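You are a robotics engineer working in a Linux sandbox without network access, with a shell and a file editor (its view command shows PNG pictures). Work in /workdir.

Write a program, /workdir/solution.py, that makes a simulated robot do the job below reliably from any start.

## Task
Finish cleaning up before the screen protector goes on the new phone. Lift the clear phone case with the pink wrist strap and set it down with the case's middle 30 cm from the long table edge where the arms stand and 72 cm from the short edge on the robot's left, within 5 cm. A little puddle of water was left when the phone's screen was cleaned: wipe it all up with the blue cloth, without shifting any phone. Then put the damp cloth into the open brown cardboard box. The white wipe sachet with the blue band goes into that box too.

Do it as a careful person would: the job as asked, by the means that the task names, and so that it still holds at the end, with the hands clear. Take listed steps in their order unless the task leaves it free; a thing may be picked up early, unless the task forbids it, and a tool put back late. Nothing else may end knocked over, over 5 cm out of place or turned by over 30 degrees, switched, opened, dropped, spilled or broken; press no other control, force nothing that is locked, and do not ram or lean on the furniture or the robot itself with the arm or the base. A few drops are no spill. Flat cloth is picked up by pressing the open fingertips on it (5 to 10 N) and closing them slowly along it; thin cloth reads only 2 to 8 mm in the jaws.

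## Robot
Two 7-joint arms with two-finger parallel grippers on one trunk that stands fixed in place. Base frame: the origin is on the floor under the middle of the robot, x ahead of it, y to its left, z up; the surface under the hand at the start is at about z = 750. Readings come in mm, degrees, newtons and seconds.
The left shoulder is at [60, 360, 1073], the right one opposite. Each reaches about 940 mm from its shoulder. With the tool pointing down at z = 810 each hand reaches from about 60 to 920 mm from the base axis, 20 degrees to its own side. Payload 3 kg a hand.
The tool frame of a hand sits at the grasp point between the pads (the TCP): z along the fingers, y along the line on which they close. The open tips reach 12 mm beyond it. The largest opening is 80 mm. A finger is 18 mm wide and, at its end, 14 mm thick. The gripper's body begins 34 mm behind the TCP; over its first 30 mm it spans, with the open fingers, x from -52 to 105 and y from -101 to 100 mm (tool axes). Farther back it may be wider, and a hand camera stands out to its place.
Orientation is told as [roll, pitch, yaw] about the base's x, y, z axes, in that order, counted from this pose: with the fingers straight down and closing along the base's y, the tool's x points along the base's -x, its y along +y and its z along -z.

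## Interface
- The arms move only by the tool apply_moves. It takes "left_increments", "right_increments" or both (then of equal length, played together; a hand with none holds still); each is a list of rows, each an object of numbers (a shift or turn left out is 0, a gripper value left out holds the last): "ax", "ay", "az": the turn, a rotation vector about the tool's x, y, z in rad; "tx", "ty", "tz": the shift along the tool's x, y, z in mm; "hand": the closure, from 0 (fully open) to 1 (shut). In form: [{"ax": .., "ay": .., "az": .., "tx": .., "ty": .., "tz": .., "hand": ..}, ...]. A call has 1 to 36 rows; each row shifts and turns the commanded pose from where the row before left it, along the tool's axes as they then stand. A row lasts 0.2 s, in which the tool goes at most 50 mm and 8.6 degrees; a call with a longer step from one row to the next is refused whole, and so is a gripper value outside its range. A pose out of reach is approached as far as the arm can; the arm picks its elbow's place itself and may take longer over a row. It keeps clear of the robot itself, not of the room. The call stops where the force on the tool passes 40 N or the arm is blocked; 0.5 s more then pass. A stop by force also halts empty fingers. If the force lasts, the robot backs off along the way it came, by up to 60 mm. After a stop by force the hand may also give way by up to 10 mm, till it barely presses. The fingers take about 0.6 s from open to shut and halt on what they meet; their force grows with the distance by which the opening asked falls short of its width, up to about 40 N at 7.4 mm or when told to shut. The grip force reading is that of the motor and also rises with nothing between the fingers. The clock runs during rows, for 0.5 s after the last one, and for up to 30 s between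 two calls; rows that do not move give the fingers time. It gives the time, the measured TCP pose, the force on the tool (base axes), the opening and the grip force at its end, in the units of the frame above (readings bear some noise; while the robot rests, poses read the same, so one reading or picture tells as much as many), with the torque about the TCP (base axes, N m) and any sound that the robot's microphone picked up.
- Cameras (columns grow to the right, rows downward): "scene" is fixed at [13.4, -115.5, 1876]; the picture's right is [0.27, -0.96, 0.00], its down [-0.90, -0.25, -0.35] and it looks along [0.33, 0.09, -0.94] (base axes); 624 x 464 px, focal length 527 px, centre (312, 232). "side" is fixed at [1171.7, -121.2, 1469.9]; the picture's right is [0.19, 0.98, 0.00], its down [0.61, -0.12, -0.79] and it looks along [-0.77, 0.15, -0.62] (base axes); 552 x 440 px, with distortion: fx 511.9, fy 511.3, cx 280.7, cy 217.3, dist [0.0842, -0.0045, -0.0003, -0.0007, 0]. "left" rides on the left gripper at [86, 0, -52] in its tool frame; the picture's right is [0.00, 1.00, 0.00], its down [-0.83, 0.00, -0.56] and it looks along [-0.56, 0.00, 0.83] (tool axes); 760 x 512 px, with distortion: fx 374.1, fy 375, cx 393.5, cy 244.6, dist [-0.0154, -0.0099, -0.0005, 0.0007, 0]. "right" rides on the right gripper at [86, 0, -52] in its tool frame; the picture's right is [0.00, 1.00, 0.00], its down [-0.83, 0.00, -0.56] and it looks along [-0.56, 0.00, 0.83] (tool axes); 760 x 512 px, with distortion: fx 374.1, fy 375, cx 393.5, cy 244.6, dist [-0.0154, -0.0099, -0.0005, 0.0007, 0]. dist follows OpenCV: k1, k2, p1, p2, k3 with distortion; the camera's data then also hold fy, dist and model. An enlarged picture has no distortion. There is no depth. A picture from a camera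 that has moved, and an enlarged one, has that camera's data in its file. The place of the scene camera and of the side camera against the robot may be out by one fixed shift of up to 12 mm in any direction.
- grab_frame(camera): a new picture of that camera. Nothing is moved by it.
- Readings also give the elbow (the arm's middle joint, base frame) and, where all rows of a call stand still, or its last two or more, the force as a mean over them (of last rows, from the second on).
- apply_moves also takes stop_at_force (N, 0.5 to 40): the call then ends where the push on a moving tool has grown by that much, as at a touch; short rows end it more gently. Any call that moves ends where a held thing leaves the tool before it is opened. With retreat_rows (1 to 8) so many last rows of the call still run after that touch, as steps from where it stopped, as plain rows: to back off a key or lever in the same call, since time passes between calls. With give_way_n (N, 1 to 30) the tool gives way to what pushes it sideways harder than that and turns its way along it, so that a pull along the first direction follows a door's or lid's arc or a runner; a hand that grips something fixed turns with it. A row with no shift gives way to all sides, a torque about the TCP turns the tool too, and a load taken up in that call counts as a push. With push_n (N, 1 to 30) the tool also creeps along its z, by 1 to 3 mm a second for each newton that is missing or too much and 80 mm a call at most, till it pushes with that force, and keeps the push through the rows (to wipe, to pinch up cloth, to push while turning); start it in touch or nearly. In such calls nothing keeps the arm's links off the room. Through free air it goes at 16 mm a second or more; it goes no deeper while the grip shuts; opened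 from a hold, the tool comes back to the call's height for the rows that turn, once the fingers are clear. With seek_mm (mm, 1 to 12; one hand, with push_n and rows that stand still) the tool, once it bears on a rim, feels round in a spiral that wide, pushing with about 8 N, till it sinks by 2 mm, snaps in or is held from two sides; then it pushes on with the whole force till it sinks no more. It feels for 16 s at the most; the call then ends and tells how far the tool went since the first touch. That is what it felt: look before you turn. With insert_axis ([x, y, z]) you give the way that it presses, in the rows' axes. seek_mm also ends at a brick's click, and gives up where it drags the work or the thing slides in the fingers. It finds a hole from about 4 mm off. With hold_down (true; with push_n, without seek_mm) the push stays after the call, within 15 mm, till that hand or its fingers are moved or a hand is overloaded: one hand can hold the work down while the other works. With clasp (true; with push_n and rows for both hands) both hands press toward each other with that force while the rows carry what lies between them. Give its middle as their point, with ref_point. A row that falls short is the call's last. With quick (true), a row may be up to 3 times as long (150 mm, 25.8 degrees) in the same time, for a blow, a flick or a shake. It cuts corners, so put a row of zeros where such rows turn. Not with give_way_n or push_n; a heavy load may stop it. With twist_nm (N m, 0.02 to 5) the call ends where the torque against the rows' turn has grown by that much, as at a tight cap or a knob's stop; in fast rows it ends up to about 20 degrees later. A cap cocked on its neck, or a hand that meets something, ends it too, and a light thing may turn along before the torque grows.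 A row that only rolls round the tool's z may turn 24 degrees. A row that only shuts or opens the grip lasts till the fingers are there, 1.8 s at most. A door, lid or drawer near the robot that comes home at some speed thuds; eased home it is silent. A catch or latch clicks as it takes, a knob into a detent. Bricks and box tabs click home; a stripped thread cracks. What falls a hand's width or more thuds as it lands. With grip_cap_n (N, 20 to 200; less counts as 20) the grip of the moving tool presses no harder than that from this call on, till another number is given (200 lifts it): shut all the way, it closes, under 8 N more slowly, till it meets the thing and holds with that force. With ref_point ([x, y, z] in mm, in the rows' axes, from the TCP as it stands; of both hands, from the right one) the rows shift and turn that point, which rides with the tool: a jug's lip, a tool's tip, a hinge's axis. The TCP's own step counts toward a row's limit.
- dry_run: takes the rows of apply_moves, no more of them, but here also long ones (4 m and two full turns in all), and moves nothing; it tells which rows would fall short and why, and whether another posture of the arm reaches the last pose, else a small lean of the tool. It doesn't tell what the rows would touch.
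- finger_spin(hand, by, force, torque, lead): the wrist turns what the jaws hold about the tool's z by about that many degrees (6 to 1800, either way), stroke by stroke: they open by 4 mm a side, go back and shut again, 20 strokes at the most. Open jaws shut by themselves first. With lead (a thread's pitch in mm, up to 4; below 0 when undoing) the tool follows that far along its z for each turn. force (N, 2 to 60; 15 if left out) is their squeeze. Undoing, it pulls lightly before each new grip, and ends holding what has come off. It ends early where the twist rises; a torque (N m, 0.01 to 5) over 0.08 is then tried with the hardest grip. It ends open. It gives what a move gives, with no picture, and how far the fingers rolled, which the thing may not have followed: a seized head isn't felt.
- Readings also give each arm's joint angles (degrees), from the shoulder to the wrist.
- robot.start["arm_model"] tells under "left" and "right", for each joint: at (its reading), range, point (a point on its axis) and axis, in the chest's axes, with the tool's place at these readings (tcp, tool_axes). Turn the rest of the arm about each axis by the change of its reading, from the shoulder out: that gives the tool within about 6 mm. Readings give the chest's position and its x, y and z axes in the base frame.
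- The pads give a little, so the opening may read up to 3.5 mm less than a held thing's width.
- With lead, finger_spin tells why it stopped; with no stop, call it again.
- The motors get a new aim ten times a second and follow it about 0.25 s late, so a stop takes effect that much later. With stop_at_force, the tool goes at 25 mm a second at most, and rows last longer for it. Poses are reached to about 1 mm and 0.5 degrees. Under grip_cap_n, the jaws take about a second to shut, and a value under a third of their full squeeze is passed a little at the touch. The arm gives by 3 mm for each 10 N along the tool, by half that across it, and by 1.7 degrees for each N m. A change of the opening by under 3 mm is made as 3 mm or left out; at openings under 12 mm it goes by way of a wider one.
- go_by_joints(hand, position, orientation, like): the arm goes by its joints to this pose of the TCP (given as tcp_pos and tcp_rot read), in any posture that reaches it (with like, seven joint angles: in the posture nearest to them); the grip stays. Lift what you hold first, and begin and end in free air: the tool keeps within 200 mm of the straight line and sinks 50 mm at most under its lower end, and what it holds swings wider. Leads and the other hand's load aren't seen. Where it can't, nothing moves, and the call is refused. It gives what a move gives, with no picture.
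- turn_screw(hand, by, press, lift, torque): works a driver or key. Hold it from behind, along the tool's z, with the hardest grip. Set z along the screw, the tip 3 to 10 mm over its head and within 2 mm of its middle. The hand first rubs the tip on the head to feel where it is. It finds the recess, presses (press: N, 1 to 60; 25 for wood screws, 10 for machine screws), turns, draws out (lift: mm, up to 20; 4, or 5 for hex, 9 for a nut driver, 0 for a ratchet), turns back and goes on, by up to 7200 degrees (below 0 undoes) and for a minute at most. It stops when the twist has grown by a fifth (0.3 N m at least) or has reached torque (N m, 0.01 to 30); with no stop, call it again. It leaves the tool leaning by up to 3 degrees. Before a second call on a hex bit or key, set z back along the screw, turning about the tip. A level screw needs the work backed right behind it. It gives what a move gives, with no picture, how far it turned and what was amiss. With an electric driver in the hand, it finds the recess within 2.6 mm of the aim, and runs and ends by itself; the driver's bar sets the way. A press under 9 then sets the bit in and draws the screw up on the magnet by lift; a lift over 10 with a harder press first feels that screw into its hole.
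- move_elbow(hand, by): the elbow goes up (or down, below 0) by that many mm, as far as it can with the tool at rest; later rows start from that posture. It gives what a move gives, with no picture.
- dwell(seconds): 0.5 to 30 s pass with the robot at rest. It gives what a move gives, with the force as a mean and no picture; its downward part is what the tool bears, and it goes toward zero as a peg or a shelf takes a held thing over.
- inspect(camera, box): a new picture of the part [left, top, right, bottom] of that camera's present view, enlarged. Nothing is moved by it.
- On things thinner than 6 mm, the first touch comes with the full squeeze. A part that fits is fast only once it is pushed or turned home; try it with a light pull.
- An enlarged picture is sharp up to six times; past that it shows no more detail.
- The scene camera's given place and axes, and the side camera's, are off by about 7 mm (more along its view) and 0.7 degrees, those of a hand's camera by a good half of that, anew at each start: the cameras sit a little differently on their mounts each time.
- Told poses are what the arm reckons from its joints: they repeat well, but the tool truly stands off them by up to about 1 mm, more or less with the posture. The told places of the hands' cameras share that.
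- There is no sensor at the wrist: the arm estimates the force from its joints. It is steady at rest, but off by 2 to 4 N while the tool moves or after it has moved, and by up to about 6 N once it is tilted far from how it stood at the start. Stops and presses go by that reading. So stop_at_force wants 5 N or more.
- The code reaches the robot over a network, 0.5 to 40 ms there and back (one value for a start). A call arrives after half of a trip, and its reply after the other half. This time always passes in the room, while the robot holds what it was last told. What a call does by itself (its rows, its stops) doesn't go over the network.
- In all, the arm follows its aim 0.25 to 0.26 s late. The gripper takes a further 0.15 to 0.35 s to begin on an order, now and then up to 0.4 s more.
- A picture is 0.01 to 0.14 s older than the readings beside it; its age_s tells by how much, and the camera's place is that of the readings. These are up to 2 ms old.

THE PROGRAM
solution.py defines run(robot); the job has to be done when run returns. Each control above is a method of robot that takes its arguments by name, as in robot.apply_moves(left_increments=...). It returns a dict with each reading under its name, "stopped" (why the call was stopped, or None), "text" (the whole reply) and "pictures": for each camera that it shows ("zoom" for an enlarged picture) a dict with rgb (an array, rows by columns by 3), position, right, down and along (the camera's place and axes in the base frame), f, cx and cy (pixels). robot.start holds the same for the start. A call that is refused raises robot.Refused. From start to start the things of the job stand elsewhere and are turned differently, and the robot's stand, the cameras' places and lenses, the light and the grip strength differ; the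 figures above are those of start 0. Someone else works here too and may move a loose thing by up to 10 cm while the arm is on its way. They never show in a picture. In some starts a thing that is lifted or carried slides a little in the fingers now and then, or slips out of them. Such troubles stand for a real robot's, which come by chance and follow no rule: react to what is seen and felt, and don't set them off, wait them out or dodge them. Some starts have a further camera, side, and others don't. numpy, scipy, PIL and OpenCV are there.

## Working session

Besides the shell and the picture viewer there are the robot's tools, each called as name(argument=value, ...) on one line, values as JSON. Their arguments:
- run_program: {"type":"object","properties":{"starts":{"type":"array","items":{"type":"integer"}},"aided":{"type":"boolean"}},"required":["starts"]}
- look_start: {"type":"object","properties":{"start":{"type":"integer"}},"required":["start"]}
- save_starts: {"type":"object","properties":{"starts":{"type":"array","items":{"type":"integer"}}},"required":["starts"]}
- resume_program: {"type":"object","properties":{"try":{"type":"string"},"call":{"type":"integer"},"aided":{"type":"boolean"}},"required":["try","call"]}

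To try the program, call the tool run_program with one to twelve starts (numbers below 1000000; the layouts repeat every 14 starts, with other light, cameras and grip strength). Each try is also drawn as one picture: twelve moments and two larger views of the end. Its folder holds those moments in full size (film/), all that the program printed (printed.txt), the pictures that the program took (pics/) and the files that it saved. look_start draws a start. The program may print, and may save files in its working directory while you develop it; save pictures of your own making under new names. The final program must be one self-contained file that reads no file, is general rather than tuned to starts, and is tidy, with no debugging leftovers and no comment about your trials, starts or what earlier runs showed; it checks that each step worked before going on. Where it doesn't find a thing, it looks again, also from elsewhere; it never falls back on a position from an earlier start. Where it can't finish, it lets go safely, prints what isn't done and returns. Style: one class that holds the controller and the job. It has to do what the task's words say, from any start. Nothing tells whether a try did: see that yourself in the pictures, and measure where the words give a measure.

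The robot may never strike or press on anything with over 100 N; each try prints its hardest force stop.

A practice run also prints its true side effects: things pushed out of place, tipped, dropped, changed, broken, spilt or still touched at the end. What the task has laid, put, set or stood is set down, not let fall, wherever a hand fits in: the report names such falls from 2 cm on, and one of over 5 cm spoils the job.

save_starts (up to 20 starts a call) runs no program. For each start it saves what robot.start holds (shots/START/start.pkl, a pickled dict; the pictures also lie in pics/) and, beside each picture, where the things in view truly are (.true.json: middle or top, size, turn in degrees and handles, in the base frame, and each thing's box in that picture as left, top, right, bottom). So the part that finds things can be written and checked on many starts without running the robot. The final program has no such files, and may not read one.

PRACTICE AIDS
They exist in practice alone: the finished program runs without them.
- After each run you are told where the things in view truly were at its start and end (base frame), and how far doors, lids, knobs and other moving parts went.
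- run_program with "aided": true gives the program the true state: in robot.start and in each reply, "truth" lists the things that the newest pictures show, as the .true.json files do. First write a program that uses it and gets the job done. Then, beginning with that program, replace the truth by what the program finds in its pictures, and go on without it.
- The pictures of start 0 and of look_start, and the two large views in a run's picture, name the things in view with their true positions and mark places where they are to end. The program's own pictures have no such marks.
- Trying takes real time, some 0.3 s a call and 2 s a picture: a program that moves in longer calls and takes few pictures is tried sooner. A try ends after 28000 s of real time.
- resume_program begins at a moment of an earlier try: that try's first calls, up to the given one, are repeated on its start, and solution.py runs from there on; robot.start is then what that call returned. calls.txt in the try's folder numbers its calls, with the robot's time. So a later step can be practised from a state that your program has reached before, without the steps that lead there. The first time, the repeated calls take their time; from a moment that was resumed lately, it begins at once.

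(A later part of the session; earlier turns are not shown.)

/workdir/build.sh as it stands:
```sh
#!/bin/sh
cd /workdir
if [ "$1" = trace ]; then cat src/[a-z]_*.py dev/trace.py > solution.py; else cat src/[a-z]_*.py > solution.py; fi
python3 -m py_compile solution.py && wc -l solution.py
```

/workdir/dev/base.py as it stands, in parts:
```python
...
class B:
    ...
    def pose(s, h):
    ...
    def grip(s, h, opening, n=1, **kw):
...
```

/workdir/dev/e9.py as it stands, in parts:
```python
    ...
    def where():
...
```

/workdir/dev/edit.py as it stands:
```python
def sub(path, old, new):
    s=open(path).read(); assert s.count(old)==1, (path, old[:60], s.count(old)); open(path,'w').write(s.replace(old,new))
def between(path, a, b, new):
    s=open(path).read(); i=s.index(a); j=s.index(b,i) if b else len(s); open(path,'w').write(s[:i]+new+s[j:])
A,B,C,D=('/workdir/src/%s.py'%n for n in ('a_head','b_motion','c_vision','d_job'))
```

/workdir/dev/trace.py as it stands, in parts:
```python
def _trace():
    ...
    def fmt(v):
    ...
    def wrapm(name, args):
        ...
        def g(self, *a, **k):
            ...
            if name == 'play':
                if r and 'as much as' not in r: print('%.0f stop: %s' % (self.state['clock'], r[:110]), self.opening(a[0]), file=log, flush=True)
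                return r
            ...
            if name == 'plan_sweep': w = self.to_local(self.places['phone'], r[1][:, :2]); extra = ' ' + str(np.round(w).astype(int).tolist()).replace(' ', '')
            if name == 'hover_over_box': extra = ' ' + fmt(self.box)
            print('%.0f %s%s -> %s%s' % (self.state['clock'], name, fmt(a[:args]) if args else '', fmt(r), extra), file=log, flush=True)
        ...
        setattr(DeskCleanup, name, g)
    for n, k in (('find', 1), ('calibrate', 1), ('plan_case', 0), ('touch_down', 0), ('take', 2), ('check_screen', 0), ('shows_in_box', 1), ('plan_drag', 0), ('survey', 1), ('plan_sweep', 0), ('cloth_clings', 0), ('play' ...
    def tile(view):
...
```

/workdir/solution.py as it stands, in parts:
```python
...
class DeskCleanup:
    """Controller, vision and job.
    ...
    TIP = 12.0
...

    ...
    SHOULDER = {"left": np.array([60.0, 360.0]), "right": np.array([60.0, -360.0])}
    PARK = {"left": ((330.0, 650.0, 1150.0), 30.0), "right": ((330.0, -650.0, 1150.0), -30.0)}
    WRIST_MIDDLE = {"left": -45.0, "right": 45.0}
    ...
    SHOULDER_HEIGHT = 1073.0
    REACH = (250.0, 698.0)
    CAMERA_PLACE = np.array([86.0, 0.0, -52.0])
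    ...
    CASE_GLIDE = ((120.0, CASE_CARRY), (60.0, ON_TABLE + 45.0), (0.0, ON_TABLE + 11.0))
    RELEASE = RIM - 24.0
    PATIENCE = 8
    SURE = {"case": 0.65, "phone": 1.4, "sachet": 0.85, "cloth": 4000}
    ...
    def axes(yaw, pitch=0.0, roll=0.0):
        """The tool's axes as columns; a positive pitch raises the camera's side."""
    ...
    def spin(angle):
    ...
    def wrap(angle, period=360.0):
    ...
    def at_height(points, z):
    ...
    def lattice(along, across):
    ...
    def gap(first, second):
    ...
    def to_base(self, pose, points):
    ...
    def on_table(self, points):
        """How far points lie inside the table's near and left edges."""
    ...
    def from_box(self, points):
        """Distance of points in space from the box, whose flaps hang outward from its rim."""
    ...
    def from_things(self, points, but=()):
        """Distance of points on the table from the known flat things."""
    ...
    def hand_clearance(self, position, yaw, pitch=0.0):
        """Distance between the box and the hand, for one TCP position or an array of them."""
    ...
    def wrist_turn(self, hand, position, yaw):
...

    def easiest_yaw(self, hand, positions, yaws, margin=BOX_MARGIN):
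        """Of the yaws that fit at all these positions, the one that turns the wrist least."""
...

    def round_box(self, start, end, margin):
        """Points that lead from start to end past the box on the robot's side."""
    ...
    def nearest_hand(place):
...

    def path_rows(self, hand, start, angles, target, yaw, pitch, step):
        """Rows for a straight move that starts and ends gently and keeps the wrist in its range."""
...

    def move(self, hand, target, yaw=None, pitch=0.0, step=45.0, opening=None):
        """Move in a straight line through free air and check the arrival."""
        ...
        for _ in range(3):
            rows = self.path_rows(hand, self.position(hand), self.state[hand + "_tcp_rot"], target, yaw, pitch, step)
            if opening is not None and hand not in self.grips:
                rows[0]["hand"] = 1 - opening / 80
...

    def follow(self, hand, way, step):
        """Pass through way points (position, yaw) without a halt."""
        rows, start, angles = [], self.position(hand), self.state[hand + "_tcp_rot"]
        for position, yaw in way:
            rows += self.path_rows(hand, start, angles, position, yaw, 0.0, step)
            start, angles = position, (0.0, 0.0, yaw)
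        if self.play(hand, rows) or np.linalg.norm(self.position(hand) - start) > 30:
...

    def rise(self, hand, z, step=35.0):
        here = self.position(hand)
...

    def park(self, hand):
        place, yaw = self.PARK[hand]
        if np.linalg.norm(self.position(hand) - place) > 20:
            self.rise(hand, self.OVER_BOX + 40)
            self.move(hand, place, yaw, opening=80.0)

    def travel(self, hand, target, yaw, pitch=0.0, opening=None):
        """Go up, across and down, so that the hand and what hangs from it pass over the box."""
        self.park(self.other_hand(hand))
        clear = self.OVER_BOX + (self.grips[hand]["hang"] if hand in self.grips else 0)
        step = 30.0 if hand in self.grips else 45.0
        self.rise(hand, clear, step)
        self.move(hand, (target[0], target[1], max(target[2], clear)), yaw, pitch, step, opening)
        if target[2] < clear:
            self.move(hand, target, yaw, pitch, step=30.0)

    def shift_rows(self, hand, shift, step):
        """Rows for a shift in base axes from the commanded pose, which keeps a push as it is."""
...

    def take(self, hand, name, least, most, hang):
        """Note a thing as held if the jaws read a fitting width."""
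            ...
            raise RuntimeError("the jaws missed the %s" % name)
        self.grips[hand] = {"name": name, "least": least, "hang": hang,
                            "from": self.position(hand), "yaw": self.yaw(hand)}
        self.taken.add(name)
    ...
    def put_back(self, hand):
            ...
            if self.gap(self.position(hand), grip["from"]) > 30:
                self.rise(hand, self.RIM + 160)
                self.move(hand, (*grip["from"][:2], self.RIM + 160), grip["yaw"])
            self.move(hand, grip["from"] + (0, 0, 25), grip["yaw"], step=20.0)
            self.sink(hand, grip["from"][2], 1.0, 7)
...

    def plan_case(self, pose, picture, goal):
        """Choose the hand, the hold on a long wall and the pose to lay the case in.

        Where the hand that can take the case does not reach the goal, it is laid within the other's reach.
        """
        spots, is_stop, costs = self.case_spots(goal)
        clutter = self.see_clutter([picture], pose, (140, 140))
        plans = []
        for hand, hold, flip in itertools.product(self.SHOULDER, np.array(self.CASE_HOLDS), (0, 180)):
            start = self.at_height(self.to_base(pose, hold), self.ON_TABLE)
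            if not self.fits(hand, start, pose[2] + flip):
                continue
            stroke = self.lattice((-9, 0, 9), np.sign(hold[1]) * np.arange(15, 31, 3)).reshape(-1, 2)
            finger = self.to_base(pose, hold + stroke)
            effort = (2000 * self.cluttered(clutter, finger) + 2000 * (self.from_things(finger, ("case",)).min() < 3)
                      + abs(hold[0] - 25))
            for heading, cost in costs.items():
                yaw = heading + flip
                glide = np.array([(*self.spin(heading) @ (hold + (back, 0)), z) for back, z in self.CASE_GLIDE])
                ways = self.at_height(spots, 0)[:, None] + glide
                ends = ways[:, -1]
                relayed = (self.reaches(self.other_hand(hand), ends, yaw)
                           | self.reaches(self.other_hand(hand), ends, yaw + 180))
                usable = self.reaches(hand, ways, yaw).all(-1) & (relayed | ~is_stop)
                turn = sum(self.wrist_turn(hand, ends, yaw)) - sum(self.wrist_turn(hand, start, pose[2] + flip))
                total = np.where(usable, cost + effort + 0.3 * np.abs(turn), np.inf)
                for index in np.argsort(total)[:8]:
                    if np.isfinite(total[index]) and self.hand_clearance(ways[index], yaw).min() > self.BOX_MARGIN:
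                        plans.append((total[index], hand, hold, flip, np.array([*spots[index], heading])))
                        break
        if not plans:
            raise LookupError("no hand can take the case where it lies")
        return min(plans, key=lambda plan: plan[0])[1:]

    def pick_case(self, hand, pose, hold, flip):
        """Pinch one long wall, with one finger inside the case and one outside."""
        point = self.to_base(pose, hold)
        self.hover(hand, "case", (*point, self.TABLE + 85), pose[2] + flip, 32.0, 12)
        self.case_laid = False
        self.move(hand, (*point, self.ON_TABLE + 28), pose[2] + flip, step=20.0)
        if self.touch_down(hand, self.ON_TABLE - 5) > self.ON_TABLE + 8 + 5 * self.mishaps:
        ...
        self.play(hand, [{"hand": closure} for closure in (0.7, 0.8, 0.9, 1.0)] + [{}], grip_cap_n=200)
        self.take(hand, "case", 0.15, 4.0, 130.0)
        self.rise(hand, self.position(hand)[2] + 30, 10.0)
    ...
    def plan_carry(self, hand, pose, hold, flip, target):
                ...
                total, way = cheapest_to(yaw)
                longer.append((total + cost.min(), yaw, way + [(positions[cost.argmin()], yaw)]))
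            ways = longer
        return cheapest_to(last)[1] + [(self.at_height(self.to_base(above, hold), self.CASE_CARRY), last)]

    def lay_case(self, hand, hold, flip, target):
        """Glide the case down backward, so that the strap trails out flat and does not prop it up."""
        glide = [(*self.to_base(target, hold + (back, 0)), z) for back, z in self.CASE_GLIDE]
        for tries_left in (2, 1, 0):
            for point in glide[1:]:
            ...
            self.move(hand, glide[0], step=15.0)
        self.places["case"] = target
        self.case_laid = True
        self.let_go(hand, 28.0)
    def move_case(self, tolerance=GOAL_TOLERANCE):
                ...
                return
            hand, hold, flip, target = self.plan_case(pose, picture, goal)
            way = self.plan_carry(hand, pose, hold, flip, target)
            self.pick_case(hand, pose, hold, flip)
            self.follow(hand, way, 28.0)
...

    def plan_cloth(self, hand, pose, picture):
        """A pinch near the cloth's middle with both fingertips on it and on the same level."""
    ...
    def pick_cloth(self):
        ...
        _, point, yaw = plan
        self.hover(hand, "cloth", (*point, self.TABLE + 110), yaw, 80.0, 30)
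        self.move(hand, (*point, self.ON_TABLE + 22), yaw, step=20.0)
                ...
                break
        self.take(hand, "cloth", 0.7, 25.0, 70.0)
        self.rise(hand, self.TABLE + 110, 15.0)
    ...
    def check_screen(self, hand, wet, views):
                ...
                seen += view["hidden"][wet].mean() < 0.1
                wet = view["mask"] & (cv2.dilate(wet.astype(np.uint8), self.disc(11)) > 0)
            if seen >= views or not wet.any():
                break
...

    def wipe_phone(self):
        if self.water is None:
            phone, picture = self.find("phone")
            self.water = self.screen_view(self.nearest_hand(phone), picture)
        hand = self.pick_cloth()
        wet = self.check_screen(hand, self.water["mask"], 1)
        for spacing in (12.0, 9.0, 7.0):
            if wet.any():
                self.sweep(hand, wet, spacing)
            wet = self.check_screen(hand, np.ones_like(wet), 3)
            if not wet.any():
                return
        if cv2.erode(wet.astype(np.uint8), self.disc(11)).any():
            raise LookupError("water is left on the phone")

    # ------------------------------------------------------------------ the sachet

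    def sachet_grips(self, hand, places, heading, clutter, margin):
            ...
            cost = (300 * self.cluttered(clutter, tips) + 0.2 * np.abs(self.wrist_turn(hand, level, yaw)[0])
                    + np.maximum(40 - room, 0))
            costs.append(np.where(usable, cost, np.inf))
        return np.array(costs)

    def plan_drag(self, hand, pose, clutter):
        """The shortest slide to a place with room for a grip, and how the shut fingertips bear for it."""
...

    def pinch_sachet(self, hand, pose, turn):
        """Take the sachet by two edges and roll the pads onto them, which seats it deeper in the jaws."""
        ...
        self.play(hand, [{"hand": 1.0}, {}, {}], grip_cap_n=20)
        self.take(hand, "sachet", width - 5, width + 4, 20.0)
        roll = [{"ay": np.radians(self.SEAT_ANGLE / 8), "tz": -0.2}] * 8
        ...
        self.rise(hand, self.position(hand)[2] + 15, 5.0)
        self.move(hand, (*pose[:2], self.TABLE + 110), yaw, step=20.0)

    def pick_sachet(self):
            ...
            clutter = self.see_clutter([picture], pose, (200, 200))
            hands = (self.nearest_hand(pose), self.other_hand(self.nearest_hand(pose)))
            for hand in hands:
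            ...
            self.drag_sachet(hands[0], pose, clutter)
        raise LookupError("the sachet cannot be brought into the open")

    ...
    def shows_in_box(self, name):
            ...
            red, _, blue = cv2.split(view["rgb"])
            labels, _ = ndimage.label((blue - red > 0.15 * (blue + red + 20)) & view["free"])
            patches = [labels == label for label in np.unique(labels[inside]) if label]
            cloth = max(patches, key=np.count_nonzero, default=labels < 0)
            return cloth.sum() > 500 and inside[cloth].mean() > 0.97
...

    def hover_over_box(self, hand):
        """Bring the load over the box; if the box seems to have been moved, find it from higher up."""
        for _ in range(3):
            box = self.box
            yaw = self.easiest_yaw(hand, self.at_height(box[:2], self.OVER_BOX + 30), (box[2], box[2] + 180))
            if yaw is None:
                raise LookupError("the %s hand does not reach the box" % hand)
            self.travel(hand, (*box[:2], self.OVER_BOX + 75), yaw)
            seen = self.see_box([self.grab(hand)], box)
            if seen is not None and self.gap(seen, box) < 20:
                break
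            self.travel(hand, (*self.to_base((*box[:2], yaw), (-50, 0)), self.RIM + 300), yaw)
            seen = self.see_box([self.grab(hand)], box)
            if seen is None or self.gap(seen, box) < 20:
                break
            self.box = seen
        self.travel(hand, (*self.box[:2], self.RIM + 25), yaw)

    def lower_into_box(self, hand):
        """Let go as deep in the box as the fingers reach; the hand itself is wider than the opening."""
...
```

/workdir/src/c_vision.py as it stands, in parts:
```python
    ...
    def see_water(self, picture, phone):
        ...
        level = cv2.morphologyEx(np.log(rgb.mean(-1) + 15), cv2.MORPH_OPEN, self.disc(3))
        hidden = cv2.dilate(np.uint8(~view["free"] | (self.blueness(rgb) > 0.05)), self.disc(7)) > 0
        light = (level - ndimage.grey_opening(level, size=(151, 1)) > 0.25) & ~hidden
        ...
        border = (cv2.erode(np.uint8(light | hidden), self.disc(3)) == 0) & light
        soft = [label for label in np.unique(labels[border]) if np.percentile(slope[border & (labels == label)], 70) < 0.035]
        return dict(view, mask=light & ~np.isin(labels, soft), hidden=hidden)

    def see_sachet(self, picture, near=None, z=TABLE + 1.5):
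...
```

View /workdir/view/m2.png

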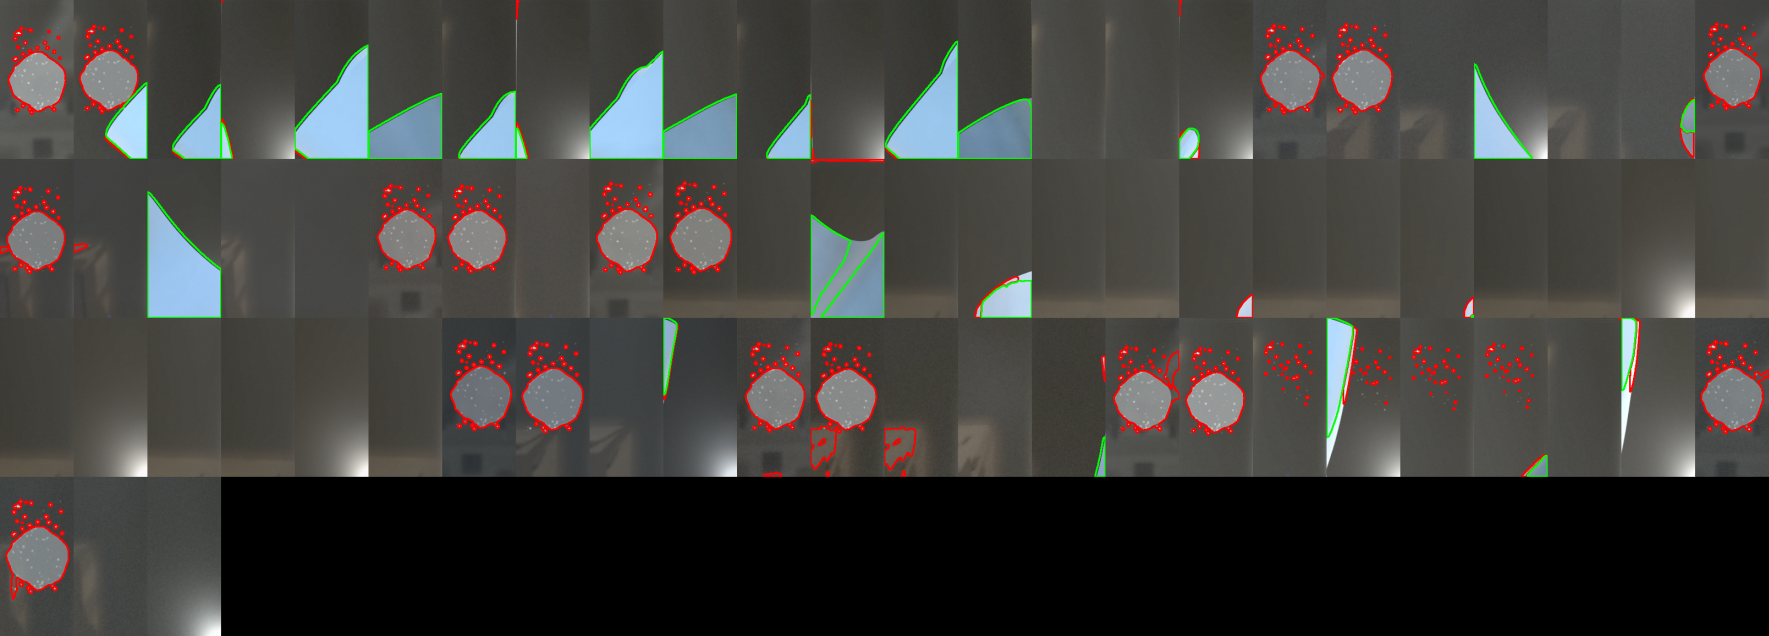

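```bash
cd /workdir; grep -n "easiest_yaw\|\"hang\"\|PARK\|self.follow\|path_rows" src/*.py; cat > /tmp/e.py <<'EOF'
exec(open('dev/edit.py').read())
sub(C,'self.blueness(rgb) > 0.05)), self.disc(7))','self.blueness(rgb) > 0.4)), self.disc(7))')
sub(C,'''        soft = [label for label in np.unique(labels[border]) if np.percentile(slope[border & (labels == label)], 70) < 0.035]
''','''        soft = [label for label in np.unique(labels[border])
                if np.percentile(slope[border & (labels == label)], 70) < 0.035]
''')
sub(A,'''    PARK = {"left": ((330.0, 650.0, 1150.0), 30.0), "right": ((330.0, -650.0, 1150.0), -30.0)}''',
 '''    PARK = {"left": ((350.0, 630.0, 1170.0), -70.0, -12.0), "right": ((350.0, -630.0, 1170.0), 65.0, -8.0)}''')
sub(A,'REACH = (250.0, 698.0)','REACH = (275.0, 698.0)')
sub(A,'''    RELEASE = RIM - 24.0
''','''    CARRY = {"case": RIM + 160.0, "cloth": RIM + 115.0, "sachet": RIM + 30.0}
    RELEASE = RIM - 24.0
''')
import re
src={p:open(p).read() for p in (A,B)}
G=A if 'def easiest_yaw' in src[A] else B
between(G,'    def easiest_yaw(','    def round_box(','')
between(B,'    def path_rows(','    def move(','''    def path_rows(self, hand, start, angles, target, yaw, pitch, step, turn_step=8.0):
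        """Rows for a straight move that starts and ends gently and keeps the wrist in its range."""
        roll0, pitch0, yaw0 = angles
        first = np.array([sum(self.wrist_turn(hand, start, yaw0)), pitch0, roll0])
        last = np.array([sum(self.wrist_turn(hand, target, yaw)), pitch, 0.0])
        count = int(np.ceil(max(np.linalg.norm(target - start) / step, np.linalg.norm(last - first) / turn_step, 1)))
        shares = np.array([0.5] + [1.0] * (count - 1) + [0.5] if count > 1 else [1.0])
        rows, frame, done = [], self.axes(*first), 0.0
        for share in shares / shares.sum():
            done += share
            following = self.axes(*(first + (last - first) * done))
            shift = frame.T @ (target - start) * share
            turn = Rotation.from_matrix(frame.T @ following).as_rotvec()
            rows.append(dict(zip(("tx", "ty", "tz", "ax", "ay", "az"), map(float, (*shift, *turn)))))
            frame = following
        return rows

    def way_rows(self, hand, way, step, turn_step=8.0):
        """Rows from the present pose through way points (position, yaw, pitch)."""
        rows, start, angles = [], self.position(hand), self.state[hand + "_tcp_rot"]
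        for position, yaw, pitch in way:
            rows += self.path_rows(hand, start, angles, np.array(position, float), yaw, pitch, step, turn_step)
            start, angles = np.array(position, float), (0.0, pitch, yaw)
        return rows

    def can_follow(self, hand, way):
        """Whether, by a dry run, the arm gets down to the first way point and through the others."""
        self.park(self.other_hand(hand))
        position, yaw, pitch = way[0]
        rows = self.way_rows(hand, [((*position[:2], self.OVER_BOX), yaw, pitch), *way], 1000.0, 100.0)
        try:
            return "fall short" not in self.robot.dry_run(**{hand + "_increments": rows})["text"]
        except self.robot.Refused:
            return False

    def workable(self, plans):
        """Of plans (cost, hand, way), the hand and the way of the cheapest that the arm can follow."""
        for _, hand, way in sorted(plans, key=lambda plan: plan[0])[:30]:
            if self.can_follow(hand, way):
                return hand, way
        return None, None

''')
sub(B,'''            rows = self.path_rows(hand, self.position(hand), self.state[hand + "_tcp_rot"], target, yaw, pitch, step)
''','''            rows = self.way_rows(hand, [(target, yaw, pitch)], step)
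''')
between(B,'    def follow(','    def rise(','''    def follow(self, hand, way, step):
        """Pass through way points without a halt."""
        if self.play(hand, self.way_rows(hand, way, step)) or np.linalg.norm(self.position(hand) - way[-1][0]) > 30:
            raise RuntimeError("the %s hand was held up on its way" % hand)

''')
between(B,'    def park(','    def shift_rows(','''    def park(self, hand):
        """Move a hand out of the way, to where its camera watches the table."""
        if np.linalg.norm(self.position(hand) - self.PARK[hand][0]) > 20:
            self.rise(hand, self.OVER_BOX + 40)
            self.move(hand, *self.PARK[hand], opening=80.0)

    def travel(self, hand, target, yaw, pitch=0.0, opening=None):
        """Go up, across and down, so that the hand and what hangs from it pass over the box."""
        self.park(self.other_hand(hand))
        clear, step = (self.CARRY[self.grips[hand]["name"]], 30.0) if hand in self.grips else (self.OVER_BOX, 45.0)
        self.rise(hand, clear, step)
        self.move(hand, (target[0], target[1], max(target[2], clear)), yaw, pitch, step, opening)
        if target[2] < clear:
            self.move(hand, target, yaw, pitch, step=30.0)

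''')
sub(B,'def take(self, hand, name, least, most, hang):','def take(self, hand, name, least, most):')
sub(B,'''{"name": name, "least": least, "hang": hang,
                            "from": self.position(hand), "yaw": self.yaw(hand)}''','''{"name": name, "least": least, "from": self.position(hand), "yaw": self.yaw(hand)}''')
sub(B,'''                self.rise(hand, self.RIM + 160)
                self.move(hand, (*grip["from"][:2], self.RIM + 160), grip["yaw"])
''','''                self.travel(hand, (*grip["from"][:2], self.CARRY[grip["name"]]), grip["yaw"])
''')

# case
between(D,'    def plan_case(','    def pick_case(','''    def plan_case(self, pose, picture, goal):
        """Choose the hand, the hold on a long wall, the pose to lay the case in and the way there.

        Where the hand that can take the case does not reach the goal, it is laid within the other's reach.
        """
        spots, is_stop, costs = self.case_spots(goal)
        clutter = self.see_clutter([picture], pose, (140, 140))
        plans = []
        for hand, hold, flip in itertools.product(self.SHOULDER, np.array(self.CASE_HOLDS), (0, 180)):
            start = self.at_height(self.to_base(pose, hold), self.ON_TABLE)
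            if not self.fits(hand, start, pose[2] + flip):
                continue
            stroke = self.lattice((-9, 0, 9), np.sign(hold[1]) * np.arange(15, 31, 3)).reshape(-1, 2)
            finger = self.to_base(pose, hold + stroke)
            effort = (2000 * self.cluttered(clutter, finger) + 2000 * (self.from_things(finger, ("case",)).min() < 3)
                      + abs(hold[0] - 25))
            options = []
            for heading, cost in costs.items():
                yaw = heading + flip
                ways = self.at_height(spots, 0)[:, None] + self.glide((0, 0, heading), hold)
                ends = ways[:, -1]
                relayed = (self.reaches(self.other_hand(hand), ends, yaw)
                           | self.reaches(self.other_hand(hand), ends, yaw + 180))
                usable = self.reaches(hand, ways, yaw).all(-1) & (relayed | ~is_stop)
                turn = sum(self.wrist_turn(hand, ends, yaw)) - sum(self.wrist_turn(hand, start, pose[2] + flip))
                total = np.where(usable, cost + effort + 0.3 * np.abs(turn), np.inf)
                for index in np.argsort(total)[:8]:
                    if np.isfinite(total[index]) and self.hand_clearance(ways[index], yaw).min() > self.BOX_MARGIN:
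                        options.append((total[index], hand, hold, flip, np.array([*spots[index], heading])))
                        break
            plans += sorted(options, key=lambda option: option[0])[:9:4]
        if not plans:
            raise LookupError("no hand can take the case where it lies")
        plans.sort(key=lambda plan: plan[0])
        for _, hand, hold, flip, target in plans + plans[:1]:
            carry = self.plan_carry(hand, pose, hold, flip, target)
            lift = [((*self.to_base(pose, hold), z), pose[2] + flip, 0.0) for z in (self.ON_TABLE, self.CASE_CARRY)]
            descent = [(point, target[2] + flip, 0.0) for point in self.glide(target, hold)[1:]]
            if self.can_follow(hand, lift + carry + descent):
                break
        return hand, hold, flip, target, carry

    def glide(self, target, hold):
        """TCP positions of the slant on which the case comes down to that pose."""
        return np.array([(*self.to_base(target, hold + (back, 0)), z) for back, z in self.CASE_GLIDE])

''')
sub(D,'self.take(hand, "case", 0.15, 4.0, 130.0)','self.take(hand, "case", 0.15, 4.0)')
sub(D,'way + [(positions[cost.argmin()], yaw)]','way + [(positions[cost.argmin()], yaw, 0.0)]')
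sub(D,'[(self.at_height(self.to_base(above, hold), self.CASE_CARRY), last)]','[(self.glide(target, hold)[0], last, 0.0)]')
sub(D,'''        glide = [(*self.to_base(target, hold + (back, 0)), z) for back, z in self.CASE_GLIDE]
''','''        glide = self.glide(target, hold)
''')
sub(D,'''        self.places["case"] = target
''','''        self.play(hand, self.shift_rows(hand, (0, 0, 1.2), 2))
        self.places["case"] = target
''')
sub(D,'''            hand, hold, flip, target = self.plan_case(pose, picture, goal)
            way = self.plan_carry(hand, pose, hold, flip, target)
''','''            hand, hold, flip, target, way = self.plan_case(pose, picture, goal)
''')

# cloth
between(D,'    def plan_cloth(','        self.hover(hand, "cloth"','''    def cloth_pinches(self, pose, picture):
        """Plans for a pinch near the cloth's middle with both fingertips on it and on the same level."""
        view = self.cloth_patch(picture, pose, (160, 160))
        if view is None:
            raise RuntimeError("the cloth does not show clearly")
        cloth = {"mask": view["mask"], "origin": view["points"][0, 0]}
        shifts = self.lattice(*[np.arange(-60, 61, 10)] * 2).reshape(-1, 2)
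        places = self.at_height(pose[:2] + shifts, self.ON_TABLE)
        stroke = self.lattice((-9, 9), np.linspace(-54, 54, 9)).reshape(-1, 2)
        for hand, turn in itertools.product(self.SHOULDER, range(0, 360, 15)):
            yaw = pose[2] + turn
            points = places[:, None, :2] + stroke @ self.spin(yaw).T
            room = self.from_things(points, but=("cloth",))
            level = (room.min(-1) > 5) | (room.max(-1) < -5)
            cost = (np.linalg.norm(shifts, axis=-1) + 150 * (1 - self.cluttered(cloth, points))
                    + abs(self.wrap(turn, 90)) + 0.1 * np.abs(self.wrist_turn(hand, places, yaw)[0])
                    + 40 * (hand != self.nearest_hand(pose)))
            usable = level & (self.on_table(points).min(-1) > 0) & self.fits(hand, places, yaw)
            if usable.any():
                best = np.where(usable, cost, np.inf).argmin()
                yield cost[best], hand, [(places[best], yaw, 0.0)]

    def pick_cloth(self):
        """Press the open fingertips on the cloth and close them slowly along it."""
        hand, way = self.workable(self.cloth_pinches(*self.find("cloth")))
        if hand is None:
            raise LookupError("no hand can take the cloth where it lies")
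        point, yaw = way[0][0][:2], way[0][1]
''')
sub(D,'self.take(hand, "cloth", 0.7, 25.0, 70.0)','self.take(hand, "cloth", 0.7, 25.0)')
sub(D,'''                wet = view["mask"] & (cv2.dilate(wet.astype(np.uint8), self.disc(11)) > 0)
''','''                suspect = view["mask"] | (view["hidden"] & self.water["mask"])
                wet = suspect & (cv2.dilate(wet.astype(np.uint8), self.disc(11)) > 0)
''')
between(D,'    def wipe_phone(','    # ------------------------------------------------------------------ the sachet','''    def wipe_phone(self):
        if self.water is None:
            phone, picture = self.find("phone")
            self.water = self.screen_view(self.nearest_hand(phone), picture)
            if self.water["mask"].mean() < 0.05:
                self.water["mask"][:] = True
        hand = self.pick_cloth()
        wet = self.check_screen(hand, self.water["mask"], 1) | self.water["mask"]
        for spacing in (12.0, 9.0, 7.0):
            self.sweep(hand, wet, spacing)
            wet = self.check_screen(hand, np.ones_like(wet), 3)
            if not wet.any():
                return
        if cv2.erode(wet.astype(np.uint8), self.disc(11)).any():
            raise LookupError("water is left on the phone")

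''')

# sachet
sub(D,'''                    + np.maximum(40 - room, 0))
            costs.append''','''                    + np.maximum(40 - room, 0) + 100 * (hand != self.nearest_hand(places.mean(0)))
                    + 2 * np.maximum(310 - np.linalg.norm(places - self.SHOULDER[hand], axis=-1), 0))
            costs.append''')
between(D,'    def plan_drag(','    def pinch_sachet(','''    def sachet_pinches(self, pose, clutter):
        """Plans for a grip on the sachet where it lies."""
        level = (*pose[:2], self.ON_TABLE)
        for hand in self.SHOULDER:
            costs = self.sachet_grips(hand, pose[None, :2], pose[2], clutter, self.BOX_MARGIN)[:, 0]
            for cost, yaw in zip(costs, pose[2] + np.arange(0, 360, 90)):
                if np.isfinite(cost):
                    lifted = (*pose[:2], self.CARRY["sachet"])
                    yield cost, hand, [(level, yaw, 0.0), (level, yaw, self.SEAT_ANGLE), (lifted, yaw, 0.0)]

    def sachet_drags(self, pose, clutter):
        """Plans for the shortest slide to a place with room for a grip."""
        shifts = self.lattice(*[np.arange(-150, 151, 10.0)] * 2).reshape(-1, 2)
        way = pose[:2] + shifts[:, None] * np.linspace(0, 1, 8)[:, None]
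        room = np.min([self.from_box(self.at_height(way, self.TABLE)), self.on_table(way),
                       self.from_things(way, but=("sachet",))], axis=0)
        costs = (np.min([self.sachet_grips(hand, way[:, -1], pose[2], clutter, self.BOX_MARGIN + 14)
                         for hand in self.SHOULDER], axis=(0, 1))
                 + np.linalg.norm(shifts, axis=-1) + 5 * np.maximum(50 - room, 0).mean(-1))
        costs[(room.min(-1) < np.minimum(room[:, 0] - 2, 38)) | (np.linalg.norm(shifts, axis=-1) < 25)] = np.inf
        if not np.isfinite(costs.min()):
            return
        shift = self.at_height(shifts[costs.argmin()], 0)
        for hand, yaw in itertools.product(self.SHOULDER, range(-180, 180, 10)):
            stances = []
            for pitch, lead in itertools.product((0, -8, -16, -22), (0, 9)):
                contact = self.at_height(pose[:2], self.TABLE + 3) + lead * shift / np.linalg.norm(shift)
                position = contact - self.axes(yaw, pitch) @ (9 * (pitch < 0), 0, self.TIP)
                ends = position + np.outer((0, 0.5, 1), shift)
                clearance = self.hand_clearance(ends, yaw, pitch).min()
                if clearance > -8 and self.reaches(hand, ends, yaw, pitch).all():
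                    cost = (0.5 * lead - 0.2 * pitch - min(clearance, self.BOX_MARGIN)
                            + 0.02 * abs(self.wrist_turn(hand, position, yaw)[0]) + 4 * (hand != self.nearest_hand(pose)))
                    stances.append((cost, hand, [(ends[0], yaw, pitch), (ends[-1], yaw, pitch)]))
            yield from sorted(stances, key=lambda stance: stance[0])[:1]

    def drag_sachet(self, hand, way):
        """Slide the sachet out into the open under the shut fingertips."""
        (position, yaw, pitch), shift = way[0], way[1][0] - way[0][0]
        self.travel(hand, (*position[:2], self.OVER_BOX), yaw, pitch, 30.0)
        self.hover(hand, "sachet", position + (0, 0, 25), yaw, 30.0, 10, pitch)
        self.move(hand, position + (0, 0, 7), yaw, pitch, step=6.0, opening=0.0)
        self.touch_down(hand, position[2] - 5, 0.5)
        self.play(hand, self.shift_rows(hand, (0, 0, -4.5), 1.0) + self.shift_rows(hand, shift * 1.08, 5.0))
        self.play(hand, self.shift_rows(hand, (0, 0, 30), 10.0))
        self.places["sachet"] = self.places["sachet"] + shift

''')
sub(D,'self.take(hand, "sachet", width - 5, width + 4, 20.0)','self.take(hand, "sachet", width - 5, width + 4)')
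sub(D,'self.move(hand, (*pose[:2], self.TABLE + 110), yaw, step=20.0)','self.move(hand, (*pose[:2], self.CARRY["sachet"]), yaw, step=22.0)')
between(D,'            hands = (self.nearest_hand(pose), self.other_hand','        raise LookupError("the sachet cannot be','''            hand, way = self.workable(self.sachet_pinches(pose, clutter))
            if hand:
                self.pinch_sachet(hand, pose, round(way[0][1] - pose[2]))
                return hand
            hand, way = self.workable(self.sachet_drags(pose, clutter))
            if hand is None:
                break
            self.drag_sachet(hand, way)
''')

# box
sub(D,'''            labels, _ = ndimage.label((blue - red > 0.15 * (blue + red + 20)) & view["free"])
''','''            tint = (blue - red) / (blue + red + 20)
            labels, _ = ndimage.label((tint > np.median(tint[inside]) + 0.24) & view["free"])
''')
sub(D,'max(patches, key=np.count_nonzero, default=labels < 0)','max(patches, key=lambda patch: patch[inside].sum(), default=labels < 0)')
between(D,'    def hover_over_box(','    def lower_into_box(','''    def hover_over_box(self, hand):
        """Bring the load in just over the rim, and see with the other hand that the box is still there."""
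        name = self.grips[hand]["name"]
        over = self.at_height(self.box[:2], self.CARRY[name])
        yaws = self.box[2] + np.arange(0, 360, 180 if name == "cloth" else 30)
        yaws = [yaw for yaw in yaws if self.reaches(hand, over, yaw)]
        if not yaws:
            raise LookupError("the %s hand does not reach the box" % hand)
        present = self.wrist_turn(hand, self.position(hand), self.yaw(hand))[0]
        yaw = min(yaws, key=lambda yaw: abs(self.wrist_turn(hand, over, yaw)[0] - 0.7 * present))
        self.travel(hand, over, yaw)
        seen = self.see_box([self.grab(self.other_hand(hand))], self.box)
        if seen is not None and self.gap(seen, self.box) > 32 + 12 * self.mishaps:
            self.box = seen
            raise RuntimeError("the box has been moved")
        if name == "cloth":
            self.move(hand, (*over[:2], self.RIM + 25), step=25.0)

''')
EOF
python3 /tmp/e.py
python3 - <<'EOF'
s=open('/workdir/dev/trace.py').read()
s=s.replace("""print('%.0f stop: %s' % (self.state['clock'], r[:110]), self.opening(a[0]), file=log, flush=True)""",
"""print('%.0f stop: %s' % (self.state['clock'], r[11:70]), self.opening(a[0]), self.state[a[0] + '_contact_force'], self.position(a[0])[2], file=log, flush=True)""")
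s=s.replace("""            if name == 'hover_over_box':""","""            if name in ('touch_down', 'press'): extra = ' F%s z%.1f' % (fmt(np.array(self.state[a[0] + '_contact_force'])), self.position(a[0])[2])
            if name == 'can_follow' and r: return r
            if name == 'plan_case': r0 = r; print('%.0f plan_case %s' % (self.state['clock'], fmt(r[:4])), file=log, flush=True); return r
            if name == 'workable': print('%.0f workable %s' % (self.state['clock'], (r[0], fmt(r[1][0]), fmt(r[1][-1])) if r[0] else None), file=log, flush=True); return r
            if name == 'see_box': extra = ' was ' + fmt(self.box)
            if name == 'hover_over_box':""")
s=s.replace("('plan_drag', 0)","('workable', 0), ('can_follow', 1), ('press', 0), ('see_box', 0)")
open('/workdir/dev/trace.py','w').write(s)
EOF
./build.sh trace; awk 'length>120' src/*.py; python3 -m pyflakes solution.py 2>&1 | head
```

```text
src/a_head.py:32:    PARK = {"left": ((330.0, 650.0, 1150.0), 30.0), "right": ((330.0, -650.0, 1150.0), -30.0)}
src/a_head.py:193:    def easiest_yaw(self, hand, positions, yaws, margin=BOX_MARGIN):
src/b_motion.py:35:    def path_rows(self, hand, start, angles, target, yaw, pitch, step):
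src/b_motion.py:57:            rows = self.path_rows(hand, self.position(hand), self.state[hand + "_tcp_rot"], target, yaw, pitch, step)
src/b_motion.py:72:            rows += self.path_rows(hand, start, angles, position, yaw, 0.0, step)
src/b_motion.py:83:        place, yaw = self.PARK[hand]
src/b_motion.py:91:        clear = self.OVER_BOX + (self.grips[hand]["hang"] if hand in self.grips else 0)
src/b_motion.py:135:        self.grips[hand] = {"name": name, "least": least, "hang": hang,
src/d_job.py:229:            self.follow(hand, way, 28.0)
src/d_job.py:466:            yaw = self.easiest_yaw(hand, self.at_height(box[:2], self.OVER_BOX + 30), (box[2], box[2] + 180))
1430 solution.py
                            + 0.02 * abs(self.wrist_turn(hand, position, yaw)[0]) + 4 * (hand != self.nearest_hand(pose)))
python3.13: No module named pyflakes
```

```bash
cd /workdir; python3 - <<'EOF'
exec(open('dev/edit.py').read())
sub(D,'''                    cost = (0.5 * lead - 0.2 * pitch - min(clearance, self.BOX_MARGIN)
                            + 0.02 * abs(self.wrist_turn(hand, position, yaw)[0]) + 4 * (hand != self.nearest_hand(pose)))
''','''                    cost = (0.5 * lead - 0.2 * pitch - min(clearance, self.BOX_MARGIN)
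                            + 4 * (hand != self.nearest_hand(pose))
                            + 0.02 * abs(self.wrist_turn(hand, position, yaw)[0]))
''')
EOF
./build.sh trace; cat >> solution.py <<'EOF'


def run(robot):
    c = DeskCleanup(robot)
    c.get_bearings()
    def lower(hand):
        c.hover_over_box(hand)
        up = 30 if c.table[1] < 420 else 55
        c.move(hand, (*c.box[:2], c.RIM + up))
        print("released at", c.position(hand))
        c.let_go(hand, 70.0)
    c.lower_into_box = lower
    print(c.attempt(lambda: c.put_away("sachet", c.pick_sachet)))
    for h in c.SHOULDER: c.park(h)
    for h in c.SHOULDER: print(h, c.see_box([c.grab(h)], c.box), c.box, c.state[h + "_joint angles"])
EOF
```

```text
1431 solution.py
```

run_program(starts=[2,1,7])

```text
start 2: the program ran to its end; ended at 66 s after 37 calls; force stops 0; side effects: none; picture: runs/025_start2/film.png
truly, at the start (base frame, mm): clear phone case middle [572.0, 234.0, 758.0], turned -133.0 degrees; clear middle patch top [500.0, -370.0, 750.0], turned -90.0 degrees; wet wipe sachet middle [335.0, -318.0, 751.0], turned -86.0 degrees; open cardboard box middle [536.0, -150.0, 815.0], turned -175.0 degrees; microfibre cloth middle [344.0, 218.0, 751.0], its own corners [[262.0, 288.0, 751.0], [274.0, 141.0, 751.0], [421.0, 149.0, 751.0], [409.0, 296.0, 751.0]], 100% lying open; strap collar middle [647.0, 158.0, 756.0], turned to -0.8 degrees (shut -95.0, open 95.0); wrist strap middle [643.0, 103.0, 754.0]; screen protector middle [536.0, 254.0, 751.0], turned -170.0 degrees; backing film middle [540.0, 255.0, 751.0], turned -170.0 degrees; paper sleeve middle [534.0, 269.0, 752.0]
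truly, at the end (base frame, mm): clear phone case middle [572.0, 234.0, 758.0], turned -133.0 degrees; clear middle patch top [500.0, -370.0, 750.0], turned -90.0 degrees; wet wipe sachet middle [533.0, -148.0, 757.0], turned -25.0 degrees; open cardboard box middle [536.0, -150.0, 815.0], turned -175.0 degrees; microfibre cloth middle [344.0, 218.0, 751.0], its own corners [[262.0, 288.0, 751.0], [274.0, 141.0, 751.0], [421.0, 149.0, 751.0], [409.0, 296.0, 751.0]], 100% lying open; star card middle [359.0, -613.0, 751.0], turned -90.0 degrees; trapezium card middle [336.0, -591.0, 750.0], turned -86.0 degrees; circle card middle [400.0, -603.0, 750.0], turned -90.0 degrees; triangle card middle [419.0, -581.0, 751.0], turned -54.0 degrees; clear wrapper middle [433.0, -683.0, 752.0]; square card middle [300.0, -708.0, 750.0], turned -80.0 degrees; card holder middle [461.0, -557.0, 752.0], turned -92.0 degrees
truly, parts that move: strap collar turns from -95 (shut) to 95 (open) degrees: -0.8 at the start, -0.8 to -0.8 on the way, -0.8 at the end; new phone power key slides from 0 (shut) to 1 (open) mm: -0 at the start, -0 to -0 on the way, -0 at the end; new phone volume down key slides from 0 (shut) to 1 (open) mm: -0 at the start, -0 to -0 on the way, -0 at the end; new phone volume up key slides from 0 (shut) to 1 (open) mm: -0 at the start, -0 to -0 on the way, -0 at the end
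released at [ 534.8 -148.1  909.7]
True
left [ 540. -127.    2.] [ 536. -147.    5.] [8.5, -39.8, -43.7, 129.6, -14.5, 83.2, -95.5]
right None [ 536. -147.    5.] [-57.8, -28.5, 9.2, 131.6, 11.8, 80.2, -117.0]

start 1: the program ran to its end; ended at 75 s after 41 calls; force stops 0; side effects: none; picture: runs/025_start1/film.png
truly, at the start (base frame, mm): clear phone case middle [572.0, 234.0, 758.0], turned -133.0 degrees; clear middle patch top [500.0, -370.0, 750.0], turned -90.0 degrees; wet wipe sachet middle [259.0, -184.0, 751.0], turned 93.0 degrees; open cardboard box middle [573.0, -120.0, 815.0], turned -90.0 degrees; microfibre cloth middle [344.0, 218.0, 751.0], its own corners [[262.0, 289.0, 751.0], [274.0, 141.0, 751.0], [421.0, 149.0, 751.0], [409.0, 296.0, 751.0]], 100% lying open; felt squeegee middle [760.0, -285.0, 753.0], turned -78.0 degrees; strap ring middle [640.0, 175.0, 756.0], turned to 0.1 degrees (shut -55.0, open 105.0); strap collar middle [647.0, 158.0, 756.0], turned to -0.8 degrees (shut -95.0, open 95.0); fitting tray middle [785.0, -120.0, 756.0], turned -2.0 degrees
truly, at the end (base frame, mm): clear phone case middle [572.0, 234.0, 758.0], turned -133.0 degrees; clear middle patch top [500.0, -370.0, 750.0], turned -90.0 degrees; wet wipe sachet middle [575.0, -122.0, 757.0], turned 120.0 degrees; open cardboard box middle [573.0, -120.0, 815.0], turned -90.0 degrees; microfibre cloth middle [344.0, 218.0, 751.0], its own corners [[262.0, 289.0, 751.0], [274.0, 141.0, 751.0], [421.0, 149.0, 751.0], [409.0, 296.0, 751.0]], 100% lying open; star card middle [360.0, -613.0, 751.0], turned -90.0 degrees; trapezium card middle [336.0, -591.0, 750.0], turned -85.0 degrees; circle card middle [400.0, -603.0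, 750.0], turned -90.0 degrees; triangle card middle [420.0, -581.0, 751.0], turned -54.0 degrees; clear wrapper middle [433.0, -683.0, 752.0]; square card middle [300.0, -708.0, 750.0], turned -80.0 degrees; card holder middle [462.0, -557.0, 752.0], turned -92.0 degrees
truly, parts that move: strap ring turns from -55 (shut) to 105 (open) degrees: 0.1 at the start, 0.1 to 0.1 on the way, 0.1 at the end; strap collar turns from -95 (shut) to 95 (open) degrees: -0.8 at the start, -0.8 to -0.8 on the way, -0.8 at the end; new phone power key slides from 0 (shut) to 1 (open) mm: -0 at the start, -0 to -0 on the way, -0 at the end; new phone volume down key slides from 0 (shut) to 1 (open) mm: -0 at the start, -0 to -0 on the way, -0 at the end
released at [ 574.7 -120.6  910.2]
True
left [ 572. -104.   94.] [ 571. -120.   90.] [-7.7, -32.6, -32.6, 130.4, -5.5, 81.3, -104.3]
right None [ 571. -120.   90.] [4.4, -38.3, -39.8, 131.1, -15.5, 81.1, -91.4]

start 7: the program ran to its end; ended at 65 s after 37 calls; force stops 0; side effects: none; picture: runs/025_start7/film.png
truly, at the start (base frame, mm): clear phone case middle [622.0, 334.0, 758.0], turned -133.0 degrees; clear middle patch top [550.0, -270.0, 750.0], turned -90.0 degrees; wet wipe sachet middle [389.0, -260.0, 751.0], turned 4.0 degrees; open cardboard box middle [624.0, -62.0, 815.0], turned 2.0 degrees; microfibre cloth middle [394.0, 318.0, 751.0], its own corners [[312.0, 389.0, 751.0], [324.0, 241.0, 751.0], [471.0, 249.0, 751.0], [459.0, 396.0, 751.0]], 100% lying open; new phone middle [450.0, 150.0, 755.0], turned -90.0 degrees; screen protector middle [586.0, 354.0, 751.0], turned -170.0 degrees; backing film middle [590.0, 355.0, 751.0], turned -170.0 degrees; wrist strap middle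 [693.0, 203.0, 754.0]; paper sleeve middle [584.0, 369.0, 752.0]; strap collar middle [697.0, 258.0, 756.0], turned to -0.8 degrees (shut -95.0, open 95.0)
truly, at the end (base frame, mm): clear phone case middle [622.0, 334.0, 758.0], turned -133.0 degrees; clear middle patch top [550.0, -270.0, 750.0], turned -90.0 degrees; wet wipe sachet middle [622.0, -68.0, 757.0], turned 3.0 degrees; open cardboard box middle [624.0, -62.0, 815.0], turned 2.0 degrees; microfibre cloth middle [394.0, 318.0, 751.0], its own corners [[312.0, 389.0, 751.0], [324.0, 241.0, 751.0], [471.0, 249.0, 751.0], [459.0, 396.0, 751.0]], 100% lying open; square card middle [350.0, -608.0, 750.0], turned -80.0 degrees; star card middle [410.0, -513.0, 751.0], turned -90.0 degrees; clear wrapper middle [483.0, -583.0, 752.0]; trapezium card middle [386.0, -491.0, 750.0], turned -85.0 degrees
truly, parts that move: strap collar turns from -95 (shut) to 95 (open) degrees: -0.8 at the start, -0.8 to -0.8 on the way, -0.8 at the end
released at [621.6 -66.2 935. ]
True
left [636. -79.   3.] [624.  -64.    1.5] [5.6, -37.9, -42.0, 129.8, -12.4, 82.4, -97.5]
right [624.  -44.   -2.5] [624.  -64.    1.5] [45.7, -75.1, -52.5, 126.2, -47.1, 105.3, -59.8]
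```

```bash
cd /workdir; for s in 2 1 7; do ls runs/025_start$s/pics/*.png | tail -2; done > /tmp/l.txt; python3 dev/mont.py view/m2.png 4 0.5 $(cat /tmp/l.txt); for s in 2 1 7; do grep -v -e calibrate runs/025_start$s/trace.txt | cut -c1-170; done
```

```text
14 see_box -> [534.0, -140.0, 6.0] was None
17 see_box -> [535.0, -148.0, 5.5] was [534.0, -140.0, 6.0]
17 survey((case,phone,cloth,sachet)) -> None
32 find(sachet) -> ([336.2, -319.3, 4.5],pic)
32 workable ('right', '((336.2,-319.3,762.0),274.5,0.0)', '((336.2,-319.3,910.0),274.5,0.0)')
40 hover(right,sachet) -> [337.2, -319.3, 3.0]
46 touch_down -> 762.5 F[-0.2, -1.2, 0.0] z762.5
48 take(right,sachet) -> None open 49.0
56 see_box -> [542.0, -126.0, 2.5] was [535.0, -148.0, 5.5]
56 hover_over_box -> None [535.0, -148.0, 5.5]
63 see_box -> [536.0, -147.0, 5.0] was [535.0, -148.0, 5.5]
63 shows_in_box(sachet) -> True
66 see_box -> [540.0, -127.0, 2.0] was [536.0, -147.0, 5.0]
66 see_box -> None was [536.0, -147.0, 5.0]
14 see_box -> [574.0, -109.0, 89.5] was None
18 see_box -> [574.0, -120.0, 90.5] was [574.0, -109.0, 89.5]
18 survey((case,phone,cloth,sachet)) -> None
31 find(sachet) -> ([257.8, -183.4, 183.0],pic)
35 workable ('left', '((257.8,-183.4,762.0),273.0,0.0)', '((257.8,-183.4,910.0),273.0,0.0)')
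42 hover(left,sachet) -> [262.8, -182.4, 183.0]
47 touch_down -> 762.7 F[0.0, -1.4, 2.0] z762.7
49 take(left,sachet) -> None open 49.2
58 see_box -> None was [574.0, -120.0, 90.5]
58 hover_over_box -> None [574.0, -120.0, 90.5]
71 see_box -> [571.0, -120.0, 90.0] was [574.0, -120.0, 90.5]
71 shows_in_box(sachet) -> True
74 see_box -> [572.0, -104.0, 94.0] was [571.0, -120.0, 90.0]
74 see_box -> None was [571.0, -120.0, 90.0]
15 see_box -> [626.0, -66.0, 5.5] was None
21 see_box -> [622.0, -66.0, 2.5] was [626.0, -66.0, 5.5]
21 survey((case,phone,cloth,sachet)) -> None
34 find(sachet) -> ([389.5, -259.4, 93.0],pic)
34 workable ('right', '((389.5,-259.4,762.0),93.0,0.0)', '((389.5,-259.4,910.0),93.0,0.0)')
38 hover(right,sachet) -> [389.5, -257.4, 93.0]
43 touch_down -> 762.7 F[0.1, -1.1, 1.7] z762.7
45 take(right,sachet) -> None open 54.1
54 see_box -> [630.0, -72.0, 4.5] was [622.0, -66.0, 2.5]
54 hover_over_box -> None [622.0, -66.0, 2.5]
60 see_box -> [624.0, -64.0, 1.5] was [622.0, -66.0, 2.5]
60 shows_in_box(sachet) -> True
65 see_box -> [636.0, -79.0, 3.0] was [624.0, -64.0, 1.5]
65 see_box -> [624.0, -44.0, -2.5] was [624.0, -64.0, 1.5]
```

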